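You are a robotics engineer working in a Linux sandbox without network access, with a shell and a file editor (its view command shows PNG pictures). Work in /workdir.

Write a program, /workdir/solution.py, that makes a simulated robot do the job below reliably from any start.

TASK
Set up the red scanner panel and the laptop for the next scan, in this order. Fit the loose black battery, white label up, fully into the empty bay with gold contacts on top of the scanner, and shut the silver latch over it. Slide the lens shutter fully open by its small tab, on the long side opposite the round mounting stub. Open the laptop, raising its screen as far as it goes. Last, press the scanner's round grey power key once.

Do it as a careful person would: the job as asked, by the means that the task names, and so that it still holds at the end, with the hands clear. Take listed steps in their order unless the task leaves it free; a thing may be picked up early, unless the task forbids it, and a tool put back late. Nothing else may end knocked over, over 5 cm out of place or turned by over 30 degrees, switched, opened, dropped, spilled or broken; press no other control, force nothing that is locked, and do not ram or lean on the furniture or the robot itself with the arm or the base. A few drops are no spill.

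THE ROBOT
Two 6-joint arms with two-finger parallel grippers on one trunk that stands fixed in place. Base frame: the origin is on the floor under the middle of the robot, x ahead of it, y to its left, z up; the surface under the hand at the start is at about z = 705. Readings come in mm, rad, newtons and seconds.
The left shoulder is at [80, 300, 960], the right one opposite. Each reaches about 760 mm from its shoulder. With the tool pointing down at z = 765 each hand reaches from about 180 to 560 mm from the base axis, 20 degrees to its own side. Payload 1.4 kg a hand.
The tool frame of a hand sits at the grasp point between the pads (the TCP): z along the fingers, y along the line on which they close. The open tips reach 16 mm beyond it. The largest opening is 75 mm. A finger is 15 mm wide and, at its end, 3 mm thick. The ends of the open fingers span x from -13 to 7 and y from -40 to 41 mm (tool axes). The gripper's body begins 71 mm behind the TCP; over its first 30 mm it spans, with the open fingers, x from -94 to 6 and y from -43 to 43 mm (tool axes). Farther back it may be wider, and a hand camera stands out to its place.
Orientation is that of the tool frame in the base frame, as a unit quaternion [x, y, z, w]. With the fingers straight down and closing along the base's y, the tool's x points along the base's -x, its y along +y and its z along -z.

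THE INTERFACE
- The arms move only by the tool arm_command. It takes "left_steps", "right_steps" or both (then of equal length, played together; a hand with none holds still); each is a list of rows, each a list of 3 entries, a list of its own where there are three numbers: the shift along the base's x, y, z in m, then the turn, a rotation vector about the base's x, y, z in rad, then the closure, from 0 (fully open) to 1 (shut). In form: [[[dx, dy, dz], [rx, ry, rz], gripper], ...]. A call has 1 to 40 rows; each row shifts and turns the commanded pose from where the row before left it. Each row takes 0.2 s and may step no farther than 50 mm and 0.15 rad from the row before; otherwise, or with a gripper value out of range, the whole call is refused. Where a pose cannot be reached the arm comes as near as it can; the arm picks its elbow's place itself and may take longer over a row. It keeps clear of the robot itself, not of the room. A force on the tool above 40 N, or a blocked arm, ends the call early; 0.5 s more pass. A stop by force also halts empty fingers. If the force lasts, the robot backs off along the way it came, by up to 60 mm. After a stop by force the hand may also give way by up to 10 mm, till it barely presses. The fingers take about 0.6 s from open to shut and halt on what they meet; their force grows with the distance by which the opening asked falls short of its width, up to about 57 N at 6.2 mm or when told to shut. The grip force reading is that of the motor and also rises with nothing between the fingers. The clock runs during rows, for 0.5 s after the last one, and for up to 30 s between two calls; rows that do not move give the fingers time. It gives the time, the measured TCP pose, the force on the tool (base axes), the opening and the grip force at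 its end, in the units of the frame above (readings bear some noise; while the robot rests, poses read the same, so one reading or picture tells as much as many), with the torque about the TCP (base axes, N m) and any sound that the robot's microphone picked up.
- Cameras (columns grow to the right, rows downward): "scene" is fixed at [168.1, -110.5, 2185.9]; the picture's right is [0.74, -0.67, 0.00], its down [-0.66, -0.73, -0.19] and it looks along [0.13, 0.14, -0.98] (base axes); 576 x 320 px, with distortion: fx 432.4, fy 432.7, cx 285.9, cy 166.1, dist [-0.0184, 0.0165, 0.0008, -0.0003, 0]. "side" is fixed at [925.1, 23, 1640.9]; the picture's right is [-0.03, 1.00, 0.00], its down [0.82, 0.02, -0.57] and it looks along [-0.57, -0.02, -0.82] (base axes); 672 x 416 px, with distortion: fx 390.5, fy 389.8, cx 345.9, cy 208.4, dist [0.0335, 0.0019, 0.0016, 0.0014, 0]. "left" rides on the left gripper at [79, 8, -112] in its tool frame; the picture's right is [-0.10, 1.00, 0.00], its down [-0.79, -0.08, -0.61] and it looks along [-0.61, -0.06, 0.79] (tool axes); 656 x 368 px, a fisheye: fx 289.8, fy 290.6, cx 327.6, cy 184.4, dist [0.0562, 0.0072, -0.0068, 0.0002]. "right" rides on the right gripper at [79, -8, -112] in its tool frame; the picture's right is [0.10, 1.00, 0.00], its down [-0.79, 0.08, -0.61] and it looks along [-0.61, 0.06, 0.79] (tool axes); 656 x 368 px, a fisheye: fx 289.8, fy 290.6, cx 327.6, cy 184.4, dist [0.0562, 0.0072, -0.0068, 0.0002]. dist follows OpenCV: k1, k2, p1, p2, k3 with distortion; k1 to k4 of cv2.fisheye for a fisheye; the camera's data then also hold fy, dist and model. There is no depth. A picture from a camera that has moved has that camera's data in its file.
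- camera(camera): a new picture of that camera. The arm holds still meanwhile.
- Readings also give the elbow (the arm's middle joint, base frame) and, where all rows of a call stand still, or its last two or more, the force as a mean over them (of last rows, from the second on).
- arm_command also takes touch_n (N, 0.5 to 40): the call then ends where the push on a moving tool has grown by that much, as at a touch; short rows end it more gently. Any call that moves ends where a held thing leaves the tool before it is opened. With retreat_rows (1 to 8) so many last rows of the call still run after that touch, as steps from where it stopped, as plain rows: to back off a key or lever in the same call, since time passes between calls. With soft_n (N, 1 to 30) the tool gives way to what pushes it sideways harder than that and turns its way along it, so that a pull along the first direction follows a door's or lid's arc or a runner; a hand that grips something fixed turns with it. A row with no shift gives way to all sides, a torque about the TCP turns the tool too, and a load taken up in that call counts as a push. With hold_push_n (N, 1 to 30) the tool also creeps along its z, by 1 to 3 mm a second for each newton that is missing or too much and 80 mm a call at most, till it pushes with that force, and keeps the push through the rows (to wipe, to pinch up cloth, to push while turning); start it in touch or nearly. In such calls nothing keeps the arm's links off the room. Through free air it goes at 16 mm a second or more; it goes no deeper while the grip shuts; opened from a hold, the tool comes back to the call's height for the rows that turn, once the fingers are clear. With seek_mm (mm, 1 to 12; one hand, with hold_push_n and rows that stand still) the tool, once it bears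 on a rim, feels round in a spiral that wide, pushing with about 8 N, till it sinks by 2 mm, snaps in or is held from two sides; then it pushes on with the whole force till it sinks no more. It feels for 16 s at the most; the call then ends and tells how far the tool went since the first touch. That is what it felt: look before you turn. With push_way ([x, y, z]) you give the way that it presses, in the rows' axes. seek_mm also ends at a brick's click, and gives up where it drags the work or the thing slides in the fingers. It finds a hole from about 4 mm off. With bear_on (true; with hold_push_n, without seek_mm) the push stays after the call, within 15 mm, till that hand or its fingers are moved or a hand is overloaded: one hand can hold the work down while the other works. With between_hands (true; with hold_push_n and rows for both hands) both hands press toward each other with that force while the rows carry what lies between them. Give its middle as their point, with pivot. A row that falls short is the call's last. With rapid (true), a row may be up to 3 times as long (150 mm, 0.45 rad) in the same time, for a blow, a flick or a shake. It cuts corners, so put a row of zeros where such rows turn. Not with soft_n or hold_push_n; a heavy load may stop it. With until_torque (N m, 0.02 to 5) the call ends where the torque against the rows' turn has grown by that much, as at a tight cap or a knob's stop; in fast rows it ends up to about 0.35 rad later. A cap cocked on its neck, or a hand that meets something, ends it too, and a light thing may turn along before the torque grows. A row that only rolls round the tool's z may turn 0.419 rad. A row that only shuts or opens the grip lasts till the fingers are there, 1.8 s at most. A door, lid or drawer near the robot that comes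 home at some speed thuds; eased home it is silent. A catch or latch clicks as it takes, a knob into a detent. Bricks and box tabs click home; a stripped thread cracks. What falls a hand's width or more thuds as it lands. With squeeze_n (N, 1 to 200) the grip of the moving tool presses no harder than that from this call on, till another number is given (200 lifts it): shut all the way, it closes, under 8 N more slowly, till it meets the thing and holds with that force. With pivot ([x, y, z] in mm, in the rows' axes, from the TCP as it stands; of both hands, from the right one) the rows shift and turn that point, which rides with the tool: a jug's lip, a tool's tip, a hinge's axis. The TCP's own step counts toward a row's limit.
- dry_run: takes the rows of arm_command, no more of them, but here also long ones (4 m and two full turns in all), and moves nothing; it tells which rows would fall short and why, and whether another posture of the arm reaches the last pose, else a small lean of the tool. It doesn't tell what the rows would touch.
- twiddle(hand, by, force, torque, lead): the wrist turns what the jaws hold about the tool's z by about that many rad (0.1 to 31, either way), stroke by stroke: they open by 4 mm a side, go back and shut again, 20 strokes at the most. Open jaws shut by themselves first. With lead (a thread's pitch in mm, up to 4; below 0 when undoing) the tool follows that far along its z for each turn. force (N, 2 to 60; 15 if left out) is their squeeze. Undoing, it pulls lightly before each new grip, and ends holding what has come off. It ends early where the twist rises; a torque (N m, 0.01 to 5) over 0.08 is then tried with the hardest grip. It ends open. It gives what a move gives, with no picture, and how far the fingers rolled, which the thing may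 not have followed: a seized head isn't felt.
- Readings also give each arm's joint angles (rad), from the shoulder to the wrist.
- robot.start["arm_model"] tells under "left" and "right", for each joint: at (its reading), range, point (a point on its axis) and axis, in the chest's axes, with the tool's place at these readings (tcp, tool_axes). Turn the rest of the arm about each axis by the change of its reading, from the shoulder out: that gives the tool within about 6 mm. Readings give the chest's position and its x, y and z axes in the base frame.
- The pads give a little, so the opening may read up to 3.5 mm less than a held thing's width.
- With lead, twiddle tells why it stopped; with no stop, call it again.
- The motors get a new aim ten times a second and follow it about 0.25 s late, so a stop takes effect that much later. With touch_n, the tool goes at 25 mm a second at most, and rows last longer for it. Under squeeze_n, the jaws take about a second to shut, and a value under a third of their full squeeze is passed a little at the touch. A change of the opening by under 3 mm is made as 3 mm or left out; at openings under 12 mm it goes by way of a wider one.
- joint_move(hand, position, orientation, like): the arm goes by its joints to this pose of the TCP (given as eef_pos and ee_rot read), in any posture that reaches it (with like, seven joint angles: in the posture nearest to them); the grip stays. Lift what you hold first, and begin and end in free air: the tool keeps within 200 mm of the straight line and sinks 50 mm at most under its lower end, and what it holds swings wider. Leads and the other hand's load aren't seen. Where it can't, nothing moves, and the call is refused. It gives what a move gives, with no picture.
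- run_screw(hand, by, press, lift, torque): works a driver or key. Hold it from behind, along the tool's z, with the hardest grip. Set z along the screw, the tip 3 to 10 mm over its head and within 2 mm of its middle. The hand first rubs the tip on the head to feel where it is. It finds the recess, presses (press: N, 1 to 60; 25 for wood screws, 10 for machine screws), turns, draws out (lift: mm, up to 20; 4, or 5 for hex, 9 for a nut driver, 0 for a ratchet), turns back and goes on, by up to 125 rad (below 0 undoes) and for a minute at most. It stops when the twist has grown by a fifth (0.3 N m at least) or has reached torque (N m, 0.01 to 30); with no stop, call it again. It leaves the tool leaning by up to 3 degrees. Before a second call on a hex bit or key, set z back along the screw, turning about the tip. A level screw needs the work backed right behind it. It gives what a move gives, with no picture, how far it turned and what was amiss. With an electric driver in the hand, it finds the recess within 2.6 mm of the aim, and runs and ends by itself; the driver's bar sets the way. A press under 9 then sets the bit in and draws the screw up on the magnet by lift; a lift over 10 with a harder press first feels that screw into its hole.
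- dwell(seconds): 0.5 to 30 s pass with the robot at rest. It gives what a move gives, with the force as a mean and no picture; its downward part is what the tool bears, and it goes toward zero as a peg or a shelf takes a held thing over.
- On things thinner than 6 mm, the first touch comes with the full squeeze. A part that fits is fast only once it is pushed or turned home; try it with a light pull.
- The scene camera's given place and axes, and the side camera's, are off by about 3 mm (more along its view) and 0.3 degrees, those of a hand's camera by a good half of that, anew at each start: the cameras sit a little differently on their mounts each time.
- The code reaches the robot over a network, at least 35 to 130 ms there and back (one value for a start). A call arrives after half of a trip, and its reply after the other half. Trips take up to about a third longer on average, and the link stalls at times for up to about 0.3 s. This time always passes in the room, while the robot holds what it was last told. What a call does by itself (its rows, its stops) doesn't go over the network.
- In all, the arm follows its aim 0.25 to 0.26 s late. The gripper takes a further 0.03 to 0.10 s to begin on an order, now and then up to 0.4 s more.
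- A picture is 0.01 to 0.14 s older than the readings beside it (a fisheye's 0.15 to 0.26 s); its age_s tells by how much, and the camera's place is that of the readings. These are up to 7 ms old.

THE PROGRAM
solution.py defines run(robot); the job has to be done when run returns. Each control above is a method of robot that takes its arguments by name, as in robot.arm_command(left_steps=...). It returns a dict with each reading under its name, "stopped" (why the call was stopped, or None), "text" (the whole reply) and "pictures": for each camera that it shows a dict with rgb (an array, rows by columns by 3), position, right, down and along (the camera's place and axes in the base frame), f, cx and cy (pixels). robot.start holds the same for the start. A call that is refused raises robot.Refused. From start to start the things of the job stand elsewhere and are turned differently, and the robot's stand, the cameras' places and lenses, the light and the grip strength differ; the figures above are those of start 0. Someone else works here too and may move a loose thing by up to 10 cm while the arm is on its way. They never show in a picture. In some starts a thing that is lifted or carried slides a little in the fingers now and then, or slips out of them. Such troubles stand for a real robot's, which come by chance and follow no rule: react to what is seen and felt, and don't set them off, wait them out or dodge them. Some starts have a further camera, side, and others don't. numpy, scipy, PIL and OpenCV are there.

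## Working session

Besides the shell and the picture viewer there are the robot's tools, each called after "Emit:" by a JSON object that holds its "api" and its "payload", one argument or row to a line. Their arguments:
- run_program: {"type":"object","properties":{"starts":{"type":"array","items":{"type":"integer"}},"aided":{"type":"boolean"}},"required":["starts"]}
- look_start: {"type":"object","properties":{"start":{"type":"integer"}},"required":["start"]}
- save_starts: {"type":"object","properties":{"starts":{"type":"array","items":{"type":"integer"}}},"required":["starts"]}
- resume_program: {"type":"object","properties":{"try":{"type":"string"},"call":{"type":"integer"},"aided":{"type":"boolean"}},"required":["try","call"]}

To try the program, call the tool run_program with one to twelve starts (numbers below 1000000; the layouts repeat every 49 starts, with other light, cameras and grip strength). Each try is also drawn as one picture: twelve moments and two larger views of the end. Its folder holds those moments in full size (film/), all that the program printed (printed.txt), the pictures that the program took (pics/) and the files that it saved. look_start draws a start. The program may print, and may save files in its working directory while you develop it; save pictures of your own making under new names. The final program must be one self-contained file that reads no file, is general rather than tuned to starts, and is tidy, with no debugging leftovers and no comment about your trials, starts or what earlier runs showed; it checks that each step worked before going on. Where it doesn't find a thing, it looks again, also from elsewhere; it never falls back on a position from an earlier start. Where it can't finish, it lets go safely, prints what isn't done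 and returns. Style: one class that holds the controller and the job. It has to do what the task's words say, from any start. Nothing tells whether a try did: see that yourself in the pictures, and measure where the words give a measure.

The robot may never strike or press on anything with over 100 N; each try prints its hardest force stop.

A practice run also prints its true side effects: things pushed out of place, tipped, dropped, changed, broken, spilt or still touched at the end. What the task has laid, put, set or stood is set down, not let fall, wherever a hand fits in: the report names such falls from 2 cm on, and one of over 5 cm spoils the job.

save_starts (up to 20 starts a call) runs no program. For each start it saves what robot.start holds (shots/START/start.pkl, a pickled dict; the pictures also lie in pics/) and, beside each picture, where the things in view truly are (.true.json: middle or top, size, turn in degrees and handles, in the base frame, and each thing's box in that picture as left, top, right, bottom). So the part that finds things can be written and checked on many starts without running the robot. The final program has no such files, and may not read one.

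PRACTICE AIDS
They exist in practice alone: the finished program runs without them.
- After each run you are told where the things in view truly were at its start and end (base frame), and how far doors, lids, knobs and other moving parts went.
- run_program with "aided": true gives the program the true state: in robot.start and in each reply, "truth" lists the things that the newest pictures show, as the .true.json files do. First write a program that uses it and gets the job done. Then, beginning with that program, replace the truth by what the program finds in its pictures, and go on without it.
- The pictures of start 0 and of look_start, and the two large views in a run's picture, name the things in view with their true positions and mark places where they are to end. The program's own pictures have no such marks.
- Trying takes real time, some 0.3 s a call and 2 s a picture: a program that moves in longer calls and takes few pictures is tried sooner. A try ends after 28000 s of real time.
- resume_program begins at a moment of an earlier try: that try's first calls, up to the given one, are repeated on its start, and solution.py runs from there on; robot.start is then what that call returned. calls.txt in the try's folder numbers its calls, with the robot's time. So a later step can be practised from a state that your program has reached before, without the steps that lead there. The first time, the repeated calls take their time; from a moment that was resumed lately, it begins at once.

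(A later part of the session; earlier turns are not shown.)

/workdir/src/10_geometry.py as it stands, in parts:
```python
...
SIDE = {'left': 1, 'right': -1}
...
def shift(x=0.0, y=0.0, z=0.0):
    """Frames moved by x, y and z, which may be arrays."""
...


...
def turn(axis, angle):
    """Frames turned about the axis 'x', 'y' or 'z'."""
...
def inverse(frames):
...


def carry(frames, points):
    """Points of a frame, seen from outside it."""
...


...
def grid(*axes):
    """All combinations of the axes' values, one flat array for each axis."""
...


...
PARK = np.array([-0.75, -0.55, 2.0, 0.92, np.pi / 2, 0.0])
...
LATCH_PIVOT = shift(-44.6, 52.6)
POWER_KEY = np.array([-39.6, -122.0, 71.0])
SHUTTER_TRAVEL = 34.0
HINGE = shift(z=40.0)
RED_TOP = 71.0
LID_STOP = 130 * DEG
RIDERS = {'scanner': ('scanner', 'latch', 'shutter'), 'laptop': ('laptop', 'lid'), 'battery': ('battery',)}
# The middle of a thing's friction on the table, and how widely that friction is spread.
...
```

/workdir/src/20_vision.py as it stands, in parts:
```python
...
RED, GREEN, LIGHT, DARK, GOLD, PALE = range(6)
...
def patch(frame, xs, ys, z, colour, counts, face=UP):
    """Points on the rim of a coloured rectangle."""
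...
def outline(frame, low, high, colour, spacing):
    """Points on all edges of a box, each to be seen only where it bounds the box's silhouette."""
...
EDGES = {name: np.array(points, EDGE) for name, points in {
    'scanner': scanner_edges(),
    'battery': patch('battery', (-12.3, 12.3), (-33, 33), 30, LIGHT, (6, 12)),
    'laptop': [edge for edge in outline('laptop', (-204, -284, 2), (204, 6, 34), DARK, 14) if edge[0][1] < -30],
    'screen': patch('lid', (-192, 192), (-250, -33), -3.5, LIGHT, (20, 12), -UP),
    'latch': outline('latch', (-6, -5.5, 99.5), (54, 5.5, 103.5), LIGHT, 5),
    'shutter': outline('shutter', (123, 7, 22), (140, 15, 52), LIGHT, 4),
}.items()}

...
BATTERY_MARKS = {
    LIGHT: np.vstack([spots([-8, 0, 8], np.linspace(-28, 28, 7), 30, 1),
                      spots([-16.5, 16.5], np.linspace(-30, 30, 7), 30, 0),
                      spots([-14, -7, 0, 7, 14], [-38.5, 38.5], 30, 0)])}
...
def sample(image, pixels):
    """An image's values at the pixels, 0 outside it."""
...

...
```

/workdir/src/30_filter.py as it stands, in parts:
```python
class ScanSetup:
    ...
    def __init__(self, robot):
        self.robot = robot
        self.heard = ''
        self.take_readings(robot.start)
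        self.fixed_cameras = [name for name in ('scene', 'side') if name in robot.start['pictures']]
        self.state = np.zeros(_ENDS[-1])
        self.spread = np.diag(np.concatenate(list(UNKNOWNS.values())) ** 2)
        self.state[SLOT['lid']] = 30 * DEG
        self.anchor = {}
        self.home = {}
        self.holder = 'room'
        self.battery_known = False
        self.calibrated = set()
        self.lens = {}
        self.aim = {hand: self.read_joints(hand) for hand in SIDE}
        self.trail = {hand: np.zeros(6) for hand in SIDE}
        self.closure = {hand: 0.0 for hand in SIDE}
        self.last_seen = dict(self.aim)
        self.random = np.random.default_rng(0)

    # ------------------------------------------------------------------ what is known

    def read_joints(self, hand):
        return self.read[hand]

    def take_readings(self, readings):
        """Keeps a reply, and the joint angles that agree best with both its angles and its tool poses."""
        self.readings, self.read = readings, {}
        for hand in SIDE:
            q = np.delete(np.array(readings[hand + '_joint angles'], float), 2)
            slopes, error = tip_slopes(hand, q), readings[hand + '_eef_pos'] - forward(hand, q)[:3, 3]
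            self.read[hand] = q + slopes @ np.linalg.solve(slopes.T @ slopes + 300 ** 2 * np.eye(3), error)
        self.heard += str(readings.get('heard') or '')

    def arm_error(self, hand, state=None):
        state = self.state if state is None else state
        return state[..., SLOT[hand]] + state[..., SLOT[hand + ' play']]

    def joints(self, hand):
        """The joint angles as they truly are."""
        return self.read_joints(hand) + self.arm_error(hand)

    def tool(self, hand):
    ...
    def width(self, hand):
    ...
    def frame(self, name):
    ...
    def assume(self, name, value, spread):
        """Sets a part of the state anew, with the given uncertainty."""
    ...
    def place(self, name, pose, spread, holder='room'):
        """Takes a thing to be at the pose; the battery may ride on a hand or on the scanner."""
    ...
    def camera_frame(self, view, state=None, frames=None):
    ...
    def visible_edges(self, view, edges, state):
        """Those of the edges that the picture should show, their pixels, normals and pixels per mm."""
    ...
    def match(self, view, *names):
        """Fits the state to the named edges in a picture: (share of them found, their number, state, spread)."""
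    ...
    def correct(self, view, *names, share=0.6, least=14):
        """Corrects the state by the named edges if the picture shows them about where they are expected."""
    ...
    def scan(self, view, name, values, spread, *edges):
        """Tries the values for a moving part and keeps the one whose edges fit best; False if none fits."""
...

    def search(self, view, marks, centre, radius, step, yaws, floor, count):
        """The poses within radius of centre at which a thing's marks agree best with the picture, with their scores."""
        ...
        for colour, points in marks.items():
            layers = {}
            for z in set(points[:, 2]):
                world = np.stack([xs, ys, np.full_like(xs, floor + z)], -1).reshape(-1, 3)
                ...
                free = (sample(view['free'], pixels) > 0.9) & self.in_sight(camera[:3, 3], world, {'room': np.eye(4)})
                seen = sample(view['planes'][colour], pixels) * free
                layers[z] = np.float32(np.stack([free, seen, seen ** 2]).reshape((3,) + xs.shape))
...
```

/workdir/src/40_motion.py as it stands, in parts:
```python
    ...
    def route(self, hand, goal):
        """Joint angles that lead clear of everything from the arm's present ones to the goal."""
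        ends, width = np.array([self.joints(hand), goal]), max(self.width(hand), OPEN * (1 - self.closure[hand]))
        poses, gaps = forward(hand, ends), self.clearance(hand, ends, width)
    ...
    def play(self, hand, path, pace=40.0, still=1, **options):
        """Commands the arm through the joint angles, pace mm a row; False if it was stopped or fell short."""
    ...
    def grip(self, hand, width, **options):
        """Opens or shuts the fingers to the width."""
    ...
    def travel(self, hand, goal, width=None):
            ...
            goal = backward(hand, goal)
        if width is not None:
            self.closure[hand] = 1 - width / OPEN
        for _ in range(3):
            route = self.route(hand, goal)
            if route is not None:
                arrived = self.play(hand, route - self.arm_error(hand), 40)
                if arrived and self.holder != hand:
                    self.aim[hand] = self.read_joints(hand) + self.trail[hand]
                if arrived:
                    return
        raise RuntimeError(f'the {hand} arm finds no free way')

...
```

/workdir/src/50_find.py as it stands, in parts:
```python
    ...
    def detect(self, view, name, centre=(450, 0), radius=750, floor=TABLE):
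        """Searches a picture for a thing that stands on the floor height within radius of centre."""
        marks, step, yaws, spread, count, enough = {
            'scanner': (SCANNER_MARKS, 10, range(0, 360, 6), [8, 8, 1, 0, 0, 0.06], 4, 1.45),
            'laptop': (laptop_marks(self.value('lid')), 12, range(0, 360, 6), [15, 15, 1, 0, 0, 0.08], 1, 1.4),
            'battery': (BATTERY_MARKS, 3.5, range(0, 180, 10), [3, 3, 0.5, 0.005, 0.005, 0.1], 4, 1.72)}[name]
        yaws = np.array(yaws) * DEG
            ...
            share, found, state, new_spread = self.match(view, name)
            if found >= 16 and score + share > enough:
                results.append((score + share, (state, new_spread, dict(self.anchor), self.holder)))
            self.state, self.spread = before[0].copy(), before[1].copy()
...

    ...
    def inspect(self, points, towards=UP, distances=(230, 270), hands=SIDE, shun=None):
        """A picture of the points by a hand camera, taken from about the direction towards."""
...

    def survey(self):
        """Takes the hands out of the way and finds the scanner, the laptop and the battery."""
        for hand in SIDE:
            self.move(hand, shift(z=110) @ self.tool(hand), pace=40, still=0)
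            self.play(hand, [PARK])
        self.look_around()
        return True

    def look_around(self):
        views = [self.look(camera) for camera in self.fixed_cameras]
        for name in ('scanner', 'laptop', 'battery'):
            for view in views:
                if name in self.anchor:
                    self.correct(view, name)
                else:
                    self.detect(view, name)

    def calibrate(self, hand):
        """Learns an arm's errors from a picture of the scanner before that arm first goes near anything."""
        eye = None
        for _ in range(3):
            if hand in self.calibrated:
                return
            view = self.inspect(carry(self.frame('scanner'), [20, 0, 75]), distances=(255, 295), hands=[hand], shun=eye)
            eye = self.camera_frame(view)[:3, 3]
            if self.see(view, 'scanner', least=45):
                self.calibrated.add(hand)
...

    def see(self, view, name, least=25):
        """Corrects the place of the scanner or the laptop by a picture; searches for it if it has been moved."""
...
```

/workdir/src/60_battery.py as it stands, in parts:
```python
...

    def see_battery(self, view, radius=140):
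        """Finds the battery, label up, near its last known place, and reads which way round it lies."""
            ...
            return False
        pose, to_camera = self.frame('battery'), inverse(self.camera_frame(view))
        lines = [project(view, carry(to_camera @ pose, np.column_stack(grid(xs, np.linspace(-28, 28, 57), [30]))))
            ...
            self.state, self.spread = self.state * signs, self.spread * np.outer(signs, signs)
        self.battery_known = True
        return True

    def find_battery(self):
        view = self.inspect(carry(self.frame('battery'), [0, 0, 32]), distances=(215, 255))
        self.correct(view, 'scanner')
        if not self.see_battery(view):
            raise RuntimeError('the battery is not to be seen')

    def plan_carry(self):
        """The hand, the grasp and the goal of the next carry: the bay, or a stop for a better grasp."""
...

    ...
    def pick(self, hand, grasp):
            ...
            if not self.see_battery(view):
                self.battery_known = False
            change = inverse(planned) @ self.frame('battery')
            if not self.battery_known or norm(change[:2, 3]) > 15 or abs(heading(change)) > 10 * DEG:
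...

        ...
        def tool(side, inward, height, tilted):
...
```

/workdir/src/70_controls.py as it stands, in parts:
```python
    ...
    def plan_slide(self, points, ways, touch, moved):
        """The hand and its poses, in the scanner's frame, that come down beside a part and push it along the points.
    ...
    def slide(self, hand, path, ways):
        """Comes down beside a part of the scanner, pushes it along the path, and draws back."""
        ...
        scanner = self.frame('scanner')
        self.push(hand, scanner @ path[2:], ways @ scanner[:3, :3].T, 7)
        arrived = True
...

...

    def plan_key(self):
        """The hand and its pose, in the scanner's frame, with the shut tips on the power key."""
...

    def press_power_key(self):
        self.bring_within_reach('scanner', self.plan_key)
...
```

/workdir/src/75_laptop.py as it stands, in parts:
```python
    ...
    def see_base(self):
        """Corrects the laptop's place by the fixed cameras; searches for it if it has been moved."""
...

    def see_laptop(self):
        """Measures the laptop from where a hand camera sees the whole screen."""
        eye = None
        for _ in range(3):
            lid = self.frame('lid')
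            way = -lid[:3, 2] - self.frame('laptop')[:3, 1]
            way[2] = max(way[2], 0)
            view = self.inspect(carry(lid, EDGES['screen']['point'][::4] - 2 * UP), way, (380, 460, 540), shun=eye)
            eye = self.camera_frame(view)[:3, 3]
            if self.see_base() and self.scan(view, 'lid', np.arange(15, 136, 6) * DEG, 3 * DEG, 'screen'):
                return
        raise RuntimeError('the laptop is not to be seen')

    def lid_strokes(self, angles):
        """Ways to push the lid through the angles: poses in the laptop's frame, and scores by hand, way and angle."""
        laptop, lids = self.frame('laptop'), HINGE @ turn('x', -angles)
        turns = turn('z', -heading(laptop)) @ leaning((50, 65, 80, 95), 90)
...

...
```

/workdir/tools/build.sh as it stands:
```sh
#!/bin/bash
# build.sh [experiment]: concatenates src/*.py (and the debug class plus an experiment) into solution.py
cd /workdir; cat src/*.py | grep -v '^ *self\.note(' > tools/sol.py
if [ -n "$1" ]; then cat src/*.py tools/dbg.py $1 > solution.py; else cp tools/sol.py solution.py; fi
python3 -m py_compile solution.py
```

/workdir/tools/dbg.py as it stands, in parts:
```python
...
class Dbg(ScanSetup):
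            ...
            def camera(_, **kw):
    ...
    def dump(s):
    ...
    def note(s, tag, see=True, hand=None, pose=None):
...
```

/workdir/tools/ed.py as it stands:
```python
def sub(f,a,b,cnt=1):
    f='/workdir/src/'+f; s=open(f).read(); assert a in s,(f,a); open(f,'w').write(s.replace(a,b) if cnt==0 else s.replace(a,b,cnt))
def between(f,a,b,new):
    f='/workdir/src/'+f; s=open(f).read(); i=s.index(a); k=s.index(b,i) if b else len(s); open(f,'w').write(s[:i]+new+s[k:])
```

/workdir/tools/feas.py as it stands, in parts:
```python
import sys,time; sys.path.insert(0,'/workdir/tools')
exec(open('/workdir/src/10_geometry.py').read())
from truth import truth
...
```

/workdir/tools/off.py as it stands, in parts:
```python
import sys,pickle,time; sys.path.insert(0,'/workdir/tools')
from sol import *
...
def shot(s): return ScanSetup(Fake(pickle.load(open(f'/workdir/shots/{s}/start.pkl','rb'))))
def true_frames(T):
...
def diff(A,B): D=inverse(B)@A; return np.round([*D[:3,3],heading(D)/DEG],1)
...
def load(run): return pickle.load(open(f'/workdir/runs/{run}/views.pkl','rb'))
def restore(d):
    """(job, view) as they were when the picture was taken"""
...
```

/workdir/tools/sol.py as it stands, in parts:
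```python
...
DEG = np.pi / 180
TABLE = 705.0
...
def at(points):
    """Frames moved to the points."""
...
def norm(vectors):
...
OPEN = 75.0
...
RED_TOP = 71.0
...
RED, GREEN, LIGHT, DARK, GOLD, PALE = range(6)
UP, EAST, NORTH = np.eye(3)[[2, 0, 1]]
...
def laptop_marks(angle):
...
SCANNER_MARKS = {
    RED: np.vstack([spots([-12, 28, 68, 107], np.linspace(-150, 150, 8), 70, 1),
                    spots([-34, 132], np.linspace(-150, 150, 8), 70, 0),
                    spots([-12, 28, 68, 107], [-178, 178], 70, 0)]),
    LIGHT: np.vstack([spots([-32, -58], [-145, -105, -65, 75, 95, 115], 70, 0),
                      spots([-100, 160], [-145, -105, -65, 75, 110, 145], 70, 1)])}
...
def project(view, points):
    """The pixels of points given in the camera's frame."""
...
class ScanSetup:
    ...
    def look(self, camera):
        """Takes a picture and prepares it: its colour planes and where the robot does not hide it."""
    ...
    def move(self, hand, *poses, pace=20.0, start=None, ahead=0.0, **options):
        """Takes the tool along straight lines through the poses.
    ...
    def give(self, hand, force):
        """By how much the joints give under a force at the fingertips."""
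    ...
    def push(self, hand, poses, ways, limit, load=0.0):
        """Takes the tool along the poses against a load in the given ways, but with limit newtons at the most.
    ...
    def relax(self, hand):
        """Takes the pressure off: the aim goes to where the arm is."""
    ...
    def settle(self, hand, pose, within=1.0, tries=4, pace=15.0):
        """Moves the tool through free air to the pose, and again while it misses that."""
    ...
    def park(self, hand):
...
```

View /workdir/v/a.png

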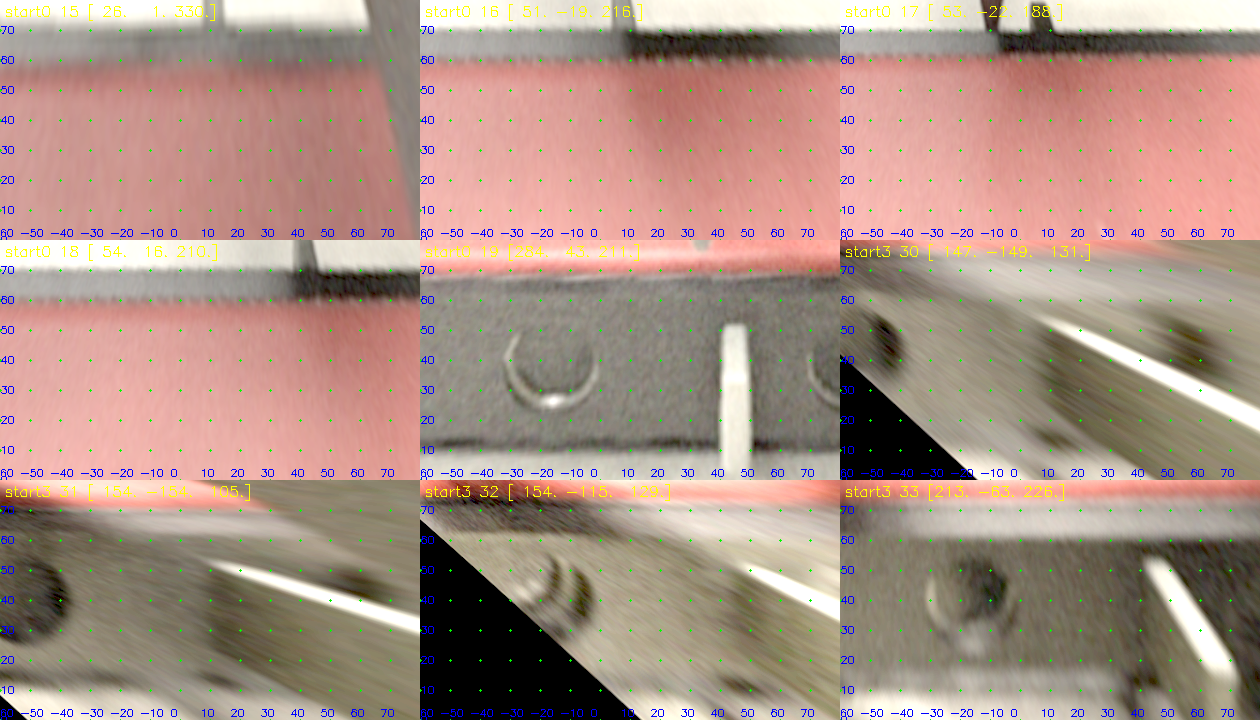

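View /workdir/v/b.png

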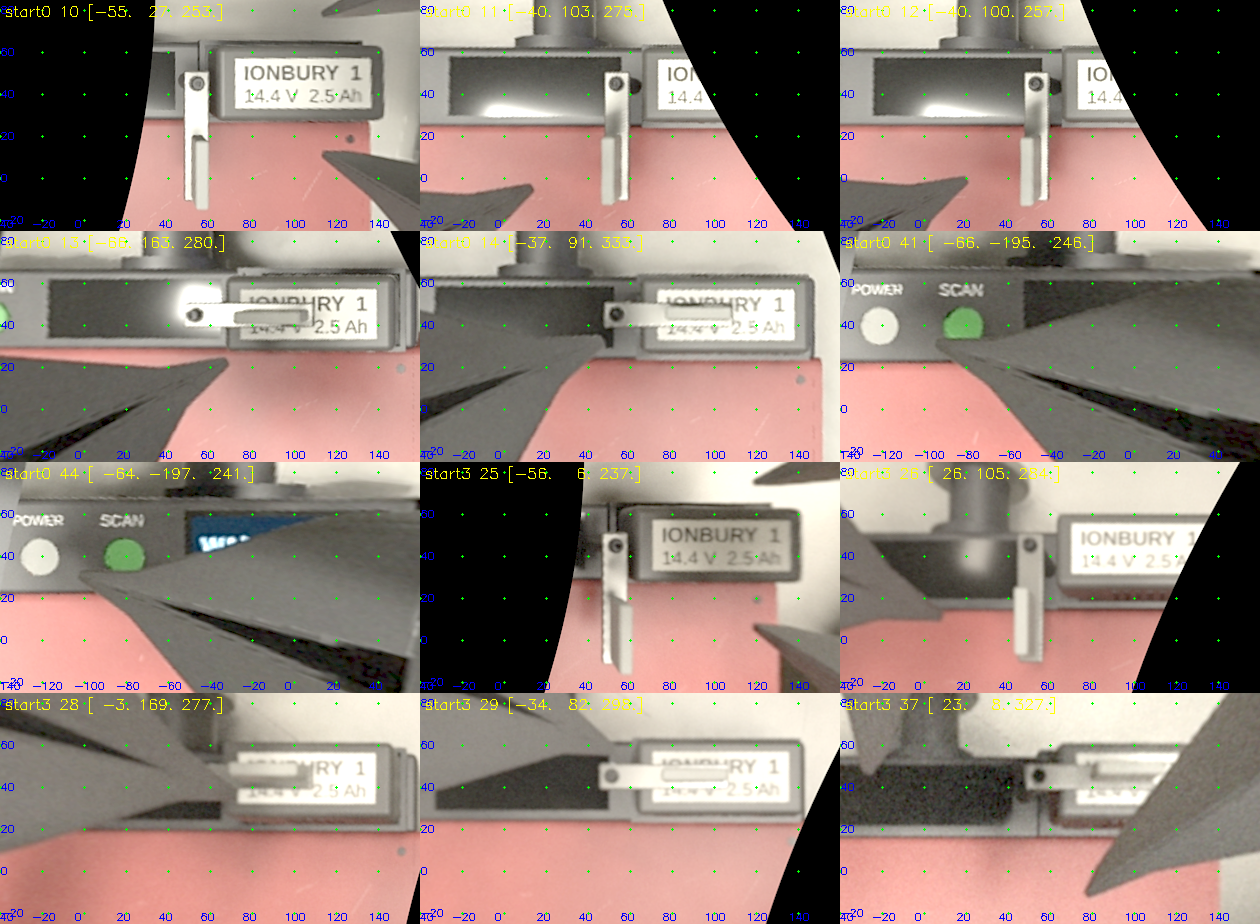

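```bash
cd /workdir; python3 - <<'EOF'
import sys; sys.path.insert(0,'/workdir/tools')
from ed import *
sub('30_filter.py','''            layers = {}
''','''            layers, blur = {}, 0.35 * step * view['f'] / norm(camera[:3, 3] - [*centre, floor])
            plane = cv2.GaussianBlur(view['planes'][colour], (0, 0), blur)
''')
sub('30_filter.py','''seen = sample(view['planes'][colour], pixels) * free''','''seen = sample(plane, pixels) * free''')
sub('30_filter.py','''    def search(self, view''','''    def measure(self, view, name, values):
        """Sets a metal part, which may look light or dark, to the value at which its edges stand out most."""
        scores = []
        for value in values:
            self.assume(name, value, values[1] - values[0])
            _, pixels, normals, _ = self.visible_edges(view, EDGES[name], self.state)
            sides = pixels + normals * np.array([-1.3, 1.3])[:, None, None]
            light, red = (sample(view['planes'][colour], sides) for colour in (LIGHT, RED))
            contrast = np.hypot(np.diff(light, axis=0), np.diff(red, axis=0)) / (light.sum(0) + 0.2)
            scores.append(np.minimum(contrast, 0.25).sum() / (len(pixels) + 5))
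        self.scores = scores
        self.assume(name, values[np.argmax(scores)], values[1] - values[0])
        return self.value(name)

    def search(self, view''')
sub('40_motion.py','''        if width is not None:
            self.closure[hand] = 1 - width / OPEN
        for _ in range(3):
            route = self.route(hand, goal)
            if route is not None:
                arrived = self.play(hand, route - self.arm_error(hand), 40)
                if arrived and self.holder != hand:
                    self.aim[hand] = self.read_joints(hand) + self.trail[hand]
                if arrived:
                    return
''','''        if width is not None and width < self.width(hand) - 3:
            self.grip(hand, width)
        for _ in range(3):
            route = self.route(hand, goal)
            if route is not None and self.play(hand, route - self.arm_error(hand), 40):
                if self.holder != hand:
                    self.aim[hand] = self.read_joints(hand) + self.trail[hand]
                if width is not None and width > self.width(hand) + 3:
                    self.grip(hand, width)
                return
''')
sub('40_motion.py','''np.array([self.joints(hand), goal]), max(self.width(hand), OPEN * (1 - self.closure[hand]))''','''np.array([self.joints(hand), goal]), self.width(hand)''')
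sub('20_vision.py',"""    'latch': outline('latch', (-6, -5.5, 99.5), (54, 5.5, 103.5), LIGHT, 5),
    'shutter': outline('shutter', (123, 7, 22), (140, 15, 52), LIGHT, 4),
""","""    'latch': patch('latch', (-6, 54), (-5.5, 5.5), 103, LIGHT, (24, 0)),
    'shutter': patch('shutter', (124, 140), (7.5, 14.5), 52, LIGHT, (10, 0)),
""")
EOF
tools/build.sh; tools/py <<'EOF'
np.set_printoptions(suppress=True,linewidth=220,precision=2)
for run,ks in (('018_start14',(8,9,10)),('018_start3',(4,5))):
    V=load(run)
    for k in ks:
        j,v=restore(V[k]); last=j.frame('battery')
        fl=TABLE+RED_TOP if last[2,3]>TABLE+40 else TABLE
        o=[]
        for sc,pose in j.search(v,BATTERY_MARKS,last[:2,3],140,3.5,np.arange(0,180,10)*DEG,fl,3):
            j2,_=restore(V[k]); j2.place('battery',pose,[3, 3, 0.5, 0.005, 0.005, 0.1]); j2.forget_camera_link(v,'battery')
            o.append((round(sc,2),round(j2.match(v,'battery')[0],2)))
        print(run,k,np.array(o).ravel())
for run,ks in (('018_start0',(10,11,12,13,14)),('018_start3',(25,26,28,29,37)),('015_start0',(11,12,13,14))):
    V=load(run)
    for k in ks:
        j,v=restore(V[k]); j.correct(v,'scanner')
        a=j.measure(v,'latch',np.arange(-2,94,2)*DEG); s=np.array(j.scores); i=s.argmax()
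        print(run,k,'latch %.0f'%(a/DEG),s.max().round(3),np.where(abs(np.arange(len(s))-i)>4,s,0).max().round(3))
for run,ks in (('018_start0',(15,16,17,18,19)),('018_start3',(30,31,32,33)),('015_start0',(15,16,17,18,19))):
    V=load(run)
    for k in ks:
        j,v=restore(V[k]); j.correct(v,'scanner')
        a=j.measure(v,'shutter',np.arange(-4,39,0.5)); s=np.array(j.scores); i=s.argmax()
        print(run,k,'shutter %.1f'%a,s.max().round(3),np.where(abs(np.arange(len(s))-i)>8,s,0).max().round(3))
EOF
```

```text
018_start14 8 [0.79 1.   0.65 0.53 0.62 0.09]
018_start14 9 [0.67 1.   0.61 0.33 0.57 0.52]
018_start14 10 [0.93 1.   0.74 0.38 0.64 0.48]
018_start3 4 [0.86 1.   0.64 0.36 0.64 0.44]
018_start3 5 [0.7  0.33 0.68 1.   0.67 0.2 ]
018_start0 10 latch 2 0.206 0.074
018_start0 11 latch 2 0.194 0.093
018_start0 12 latch 2 0.189 0.083
018_start0 13 latch 90 0.169 0.091
018_start0 14 latch 92 0.16 0.082
018_start3 25 latch 0 0.215 0.094
018_start3 26 latch -2 0.149 0.084
018_start3 28 latch 82 0.115 0.09
018_start3 29 latch 92 0.125 0.078
018_start3 37 latch 92 0.133 0.118
015_start0 11 latch 2 0.198 0.095
015_start0 12 latch 2 0.195 0.081
015_start0 13 latch 90 0.175 0.102
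015_start0 14 latch 92 0.137 0.089
018_start0 15 shutter 1.0 0.146 0.077
018_start0 16 shutter 1.0 0.111 0.094
018_start0 17 shutter 2.0 0.136 0.095
018_start0 18 shutter 35.5 0.132 0.052
018_start0 19 shutter 33.5 0.2 0.114
018_start3 30 shutter 2.0 0.199 0.142
018_start3 31 shutter -2.0 0.16 0.138
018_start3 32 shutter 36.5 0.198 0.109
018_start3 33 shutter 34.0 0.2 0.111
015_start0 15 shutter 1.0 0.084 0.056
015_start0 16 shutter 1.0 0.134 0.096
015_start0 17 shutter 2.0 0.146 0.092
015_start0 18 shutter 35.0 0.104 0.059
015_start0 19 shutter 34.0 0.2 0.112
```

```bash
cd /workdir; cat > /tmp/st.py <<'EOF'
np.set_printoptions(suppress=True,linewidth=220,precision=2)
import sys
R={n:[] for n in ('scanner','laptop','battery')}
for s in range(int(sys.argv[1]),60,2):
    F=true_frames(s)
    for cam in shot(s).fixed_cameras:
        for name,marks,step,yaws,spread,count,c,rad in (('scanner',SCANNER_MARKS, 10, range(0, 360, 6), [8, 8, 1, 0, 0, 0.06], 3,(450,0),750),('laptop',laptop_marks(30*DEG), 12, range(0, 360, 6), [15, 15, 1, 0, 0, 0.08], 2,(450,0),750),('battery',BATTERY_MARKS, 3.5, range(0, 180, 10), [3, 3, 0.5, 0.005, 0.005, 0.1], 3,(350,50),450)):
            j=shot(s); v=j.look(cam)
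            for rank,(sc,pose) in enumerate(j.search(v,marks,c,rad,step,np.array(yaws)*DEG,TABLE,count)):
                j=shot(s); j.lens[cam]=None; del j.lens[cam]; v2=v; j.look(cam) if 0 else None
                j.lens[cam]=at(v['position']); j.lens[cam][:3,:3]=Rotation.from_matrix(np.array([v['right'], v['down'], v['along']]).T).as_matrix()
                j.place(name,pose,spread); j.forget_camera_link(v,name); m=j.match(v,name); j.state=m[2]
                d=diff(j.frame(name),F[name]); ok=norm(d[:2])<25 and (name=='battery' or abs(d[3])<10)
                R[name].append((s,cam=='side',rank,ok,sc,m[0],m[1]))
pickle.dump(R,open('/tmp/st%s.pkl'%sys.argv[1],'wb'))
EOF
(tools/py 0 < /tmp/st.py & tools/py 1 < /tmp/st.py; wait); tools/py <<'EOF'
np.set_printoptions(suppress=True,linewidth=220,precision=2)
A=[pickle.load(open('/tmp/st%d.pkl'%k,'rb')) for k in (0,1)]
for n in A[0]:
    R=np.array(A[0][n]+A[1][n],float)
    for side in (0,1):
        T=R[(R[:,3]==1)&(R[:,1]==side)]; Fa=R[(R[:,3]==0)&(R[:,1]==side)&(R[:,6]>=16)]
        print(n,side,'true',len(set(T[:,0])),'of',len(set(R[R[:,1]==side,0])),'ranks',np.bincount(T[:,2].astype(int)))
        print('  worst true',T[np.argsort(T[:,4]+T[:,5])[:5]][:,[0,4,5,6]].tolist().__repr__()[:0],*T[np.argsort(T[:,4]+T[:,5])[:5]][:,[0,4,5,6]])
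        print('  best false',*Fa[np.argsort(-Fa[:,4]-Fa[:,5])[:5]][:,[0,4,5,6]])
EOF
```

```text
scanner 0 true 60 of 60 ranks [56  4]
  worst true  [50.    0.68  0.8  79.  ] [ 5.    0.72  0.77 87.  ] [  3.     0.74   0.81 119.  ] [43.    0.76  0.81 92.  ] [56.    0.85  0.73 85.  ]
  best false [36.    0.92  0.62 71.  ] [47.    0.86  0.62 87.  ] [ 3.    0.82  0.65 82.  ] [25.    0.81  0.64 90.  ] [39.    0.83  0.62 79.  ]
scanner 1 true 52 of 60 ranks [34 15  4]
  worst true  [ 50.     0.6    0.81 111.  ] [  3.     0.54   0.88 110.  ] [  0.     0.56   0.86 121.  ] [ 53.     0.54   0.88 111.  ] [41.    0.59  0.85 97.  ]
  best false [39.    0.87  0.77 83.  ] [44.    0.83  0.63 77.  ] [45.    0.74  0.7  69.  ] [15.    0.85  0.59 65.  ] [42.    0.84  0.6  71.  ]
laptop 0 true 56 of 60 ranks [56  4]
  worst true  [59.    0.89  0.    0.  ] [43.    0.93  0.5   4.  ] [54.    0.87  0.73 37.  ] [36.    0.81  0.84 42.  ] [19.    0.83  0.83 19.  ]
  best false [ 4.    0.79  1.   33.  ] [29.    0.78  1.   21.  ] [22.    0.79  0.98 41.  ] [12.    0.76  1.   46.  ] [45.    0.75  1.   16.  ]
laptop 1 true 36 of 60 ranks [31  5]
  worst true  [43.    0.72  0.    0.  ] [44.    0.73  0.    0.  ] [54.    0.74  0.    0.  ] [3.   0.75 0.   0.  ] [35.    0.77  0.    0.  ]
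  best false [58.    0.74  1.   26.  ] [ 7.    0.71  1.   20.  ] [59.    0.76  0.93 26.  ] [45.    0.73  0.96 44.  ] [27.    0.7   0.92 23.  ]
battery 0 true 59 of 60 ranks [59  4  2]
  worst true  [36.    0.71  1.   36.  ] [27.   0.8  1.  36. ] [17.    0.81  1.   36.  ] [29.    0.81  1.   36.  ] [34.    0.82  1.   36.  ]
  best false [17.    0.85  0.93 28.  ] [50.    0.84  0.87 26.  ] [56.    0.71  1.   16.  ] [30.    0.65  1.   21.  ] [18.    0.81  0.83 30.  ]
battery 1 true 51 of 60 ranks [50  4  2]
  worst true  [ 8.    0.85  0.78 28.  ] [41.    0.76  1.   20.  ] [36.    0.77  1.   36.  ] [ 6.    0.78  1.   22.  ] [57.    0.78  1.   36.  ]
  best false [40.    0.88  0.92 24.  ] [38.    0.92  0.85 23.  ] [18.    0.81  0.95 18.  ] [43.    0.89  0.86 24.  ] [53.    0.81  0.86 31.  ]
```

```bash
cd /workdir; python3 - <<'EOF'
import sys; sys.path.insert(0,'/workdir/tools')
from ed import *
sub('50_find.py','0.06], 4, 1.45)','0.06], 4, 2.15)')
sub('50_find.py','0.08], 1, 1.4)','0.08], 1, 2.1)')
sub('50_find.py','0.1], 4, 1.72)','0.1], 4, 2.45)')
sub('50_find.py','''            if found >= 16 and score + share > enough:
                results.append((score + share, (state''','''            if found >= 16 and score + 2 * share > enough:
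                results.append((score + 2 * share, (state''')
sub('30_filter.py','''        self.scores = scores
''','')
between('50_find.py','    def survey(self):','    def calibrate','''    def survey(self):
        """Takes the hands up and out of the way, and finds the scanner and the laptop."""
        for hand in filter(self.is_out, SIDE):
            self.move(hand, shift(z=max(995 - self.tool(hand)[2, 3], 5)) @ self.tool(hand), pace=40, still=0)
            self.play(hand, [PARK])
        self.look_around()
        for name in ('scanner', 'laptop'):
            for point in LOOKOUTS:
                if name not in self.anchor:
                    self.detect(self.inspect(point, distances=(400, 450)), name, point[:2], 400)
            if name not in self.anchor:
                raise RuntimeError(f'the {name} is not to be seen')
        return True

    def look_around(self):
        """Finds the scanner and the laptop by the fixed cameras, or corrects their places."""
        views = [self.look(camera) for camera in self.fixed_cameras]
        for name in ('scanner', 'laptop'):
            for view in views:
                if name in self.anchor:
                    self.correct(view, name)
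                else:
                    self.detect(view, name)
        return views

''')
sub('10_geometry.py','''RIDERS = {''','''LOOKOUTS = np.array([[x, y, TABLE + 30] for x in (300, 540) for y in (0, 280, -280)])
RIDERS = {''')
between('60_battery.py','    def see_battery(','        pose, to_camera','''    def see_battery(self, view, near, radius=140):
        """Finds the battery, label up, near a point, and reads which way round it lies."""
        floors = (TABLE + RED_TOP, TABLE) if near[2] > TABLE + 55 else (TABLE, TABLE + RED_TOP)
        self.battery_known = any(self.detect(view, 'battery', near[:2], radius, floor) for floor in floors)
        if not self.battery_known:
            return False
''')
sub('60_battery.py','''        self.battery_known = True
        return True
''','''        return True
''')
between('60_battery.py','    def find_battery(','    def plan_carry','''    def battery_places(self):
        """Where to look for the battery: where it was, where a fixed camera shows its like, and then all over."""
        if 'battery' in self.anchor:
            yield carry(self.frame('battery'), [0, 0, 32])
        for hand in SIDE:
            self.park(hand)
        for view in self.look_around():
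            if self.detect(view, 'battery', (350, 50), 450):
                yield carry(self.frame('battery'), [0, 0, 32])
        yield carry(self.frame('scanner'), [20, 0, 100])
        yield from LOOKOUTS

    def find_battery(self):
        eye = None
        for point in self.battery_places():
            view = self.inspect(point, distances=(215, 255) if eye is None else (255, 320), shun=eye)
            self.correct(view, 'scanner')
            if self.see_battery(view, point, 140 if eye is None else 200):
                return
            eye = self.camera_frame(view)[:3, 3]
        raise RuntimeError('the battery is not to be seen')

''')
sub('60_battery.py','''            if not self.see_battery(view):
                self.battery_known = False
            change''','''            self.see_battery(view, planned[:3, 3])
            change''')

between('70_controls.py','        self.push(hand, scanner @ path[2:]','    def plan_key','''        self.heard = ''
        self.push(hand, scanner @ path[2:], ways @ scanner[:3, :3].T, 7)
        self.relax(hand)
        back = at(-8 * scanner[:3, :3] @ ways[-1]) @ self.tool(hand)
        self.move(hand, back, shift(z=45) @ back, pace=12)

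    def see_part(self, name, points, towards, values):
        """Measures the latch or the shutter, which lies along the points, from the direction towards."""
        eye = None
        for _ in range(3):
            scanner = self.frame('scanner')
            view = self.inspect(carry(scanner, points), scanner[:3, :3] @ towards, (190, 230), shun=eye)
            eye = self.camera_frame(view)[:3, 3]
            if self.see(view, 'scanner', least=20):
                return self.measure(view, name, values)
        raise RuntimeError(f'the {name} is not to be seen')

    def plan_latch(self):
        bars = LATCH_PIVOT @ turn('z', np.linspace(min(self.value('latch'), 80 * DEG), LATCH_SHUT + 10 * DEG, 6))
        return self.plan_slide(carry(bars, [42, -3, 106]), bars[:, :3, 1], ('bar', 'fin'), {'latch': bars})

    def shut_latch(self):
        """Swings the latch over the battery; it is shut if it was heard to take or is seen there."""
        for _ in range(3):
            self.bring_within_reach('scanner', self.plan_latch)
            self.slide(*self.plan_latch())
            taken = 'click' in self.heard
            self.assume('latch', LATCH_SHUT, 0.05)
            sweep = carry(LATCH_PIVOT, [[0, 0, 103], [50, 0, 103], [0, 50, 103]])
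            angle = self.see_part('latch', sweep, UP, np.arange(0, 93, 2) * DEG)
            self.note('latch %.0f' % (angle / DEG), None)
            if angle > LATCH_SHUT - (20 if taken else 3) * DEG:
                self.assume('latch', LATCH_SHUT, 0.02)
                return True
        return False

    def plan_shutter(self):
        tabs = shift(y=np.linspace(min(self.value('shutter'), 28), SHUTTER_TRAVEL + 9, 3))
        plans = (self.plan_slide(carry(tabs, point), tabs[:, :3, 1], ('tab',), {'shutter': tabs})
                 for point in ([133, 7, 36], [135, 7, 43]))
        return next(filter(None, plans), None)

    def open_shutter(self):
        """Pushes the tab against its stop and sees that it is there."""
        for _ in range(3):
            self.bring_within_reach('scanner', self.plan_shutter)
            self.slide(*self.plan_shutter())
            self.assume('shutter', SHUTTER_TRAVEL, 2)
            way = self.see_part('shutter', [[141, 10, 53], [141, 46, 53]], [1, 0, 1], np.arange(0, 37, 0.5))
            self.note('shutter %.1f' % way, None)
            if way > SHUTTER_TRAVEL - 3:
                self.put_back('scanner')
                return True
        return False

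''')
between('70_controls.py','    def press_power_key',None,'''    def display_lit(self):
        """Whether the scanner's display, which is black while it is off, shines blue."""
        view = self.inspect(carry(self.frame('scanner'), DISPLAY[::7]), distances=(190, 230))
        self.see(view, 'scanner')
        pixels = project(view, carry(inverse(self.camera_frame(view)) @ self.frame('scanner'), DISPLAY))
        blue = -sample(view['planes'][GOLD], pixels) * sample(view['free'], pixels)
        self.note('display %s' % np.round(np.percentile(blue, (25, 50, 75)), 2), None)
        return np.percentile(blue, 75) > 0.08

    def press_power_key(self):
        """Presses the key; a further try is made only if it has neither clicked nor lit the display."""
        for _ in range(3):
            if not self.key_clicked:
                self.bring_within_reach('scanner', self.plan_key)
                self.press(*self.plan_key())
            if self.display_lit():
                return True
        return False

    def press(self, hand, pose):
        self.calibrate(hand)
        self.travel(hand, self.frame('scanner') @ shift(z=45) @ pose, 0)
        for height in (22, 8):
            self.see(self.look(hand), 'scanner', least=18)
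            self.settle(hand, self.frame('scanner') @ shift(z=height) @ pose, 1.5, 3)
        self.heard, pose = '', self.frame('scanner') @ pose
        self.note('key', False, hand, pose)
        self.move(hand, shift(z=-4) @ pose, pace=5)
        self.note('key', False, hand, pose)
        for _ in range(3):
            self.play(hand, [self.aim[hand] + self.give(hand, -5 * UP)], 8)
            self.note('key', False, hand, pose)
            self.key_clicked = 'click' in self.heard
            if self.key_clicked:
                break
        self.move(hand, shift(z=45) @ self.tool(hand), pace=15, ahead=self.read_joints(hand) - self.aim[hand])
''')
sub('10_geometry.py','''SHUTTER_TRAVEL = 34.0
''','''DISPLAY = np.column_stack(grid(np.linspace(-54, -32, 6), np.linspace(-42, 32, 12), [71]))
LATCH_SHUT = 90 * DEG
SHUTTER_TRAVEL = 34.0
''')
sub('30_filter.py','''        self.battery_known = False
''','''        self.battery_known = self.key_clicked = False
''')
between('75_laptop.py','    def see_laptop(self):','    def lid_strokes','''    def see_laptop(self):
        """Measures the laptop from where a hand camera sees the whole screen; tries other views if it does not."""
        eye, known = None, (self.state.copy(), self.spread.copy(), dict(self.anchor))
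        for angle in (self.value('lid'), self.value('lid'), 25 * DEG, 75 * DEG):
            self.assume('lid', angle, 3 * DEG)
            lid = self.frame('lid')
            way = -lid[:3, 2] - self.frame('laptop')[:3, 1]
            way[2] = max(way[2], 0)
            view = self.inspect(carry(lid, EDGES['screen']['point'][::4] - 2 * UP), way, (380, 460, 540), shun=eye)
            eye = self.camera_frame(view)[:3, 3]
            if self.see_base() and self.scan(view, 'lid', np.arange(12, 136, 6) * DEG, 3 * DEG, 'screen'):
                return
            self.state, self.spread, self.anchor = known[0].copy(), known[1].copy(), dict(known[2])
        raise RuntimeError('the laptop is not to be seen')

''')
EOF
tools/build.sh exp/all.py
```

```text
(no output)
```

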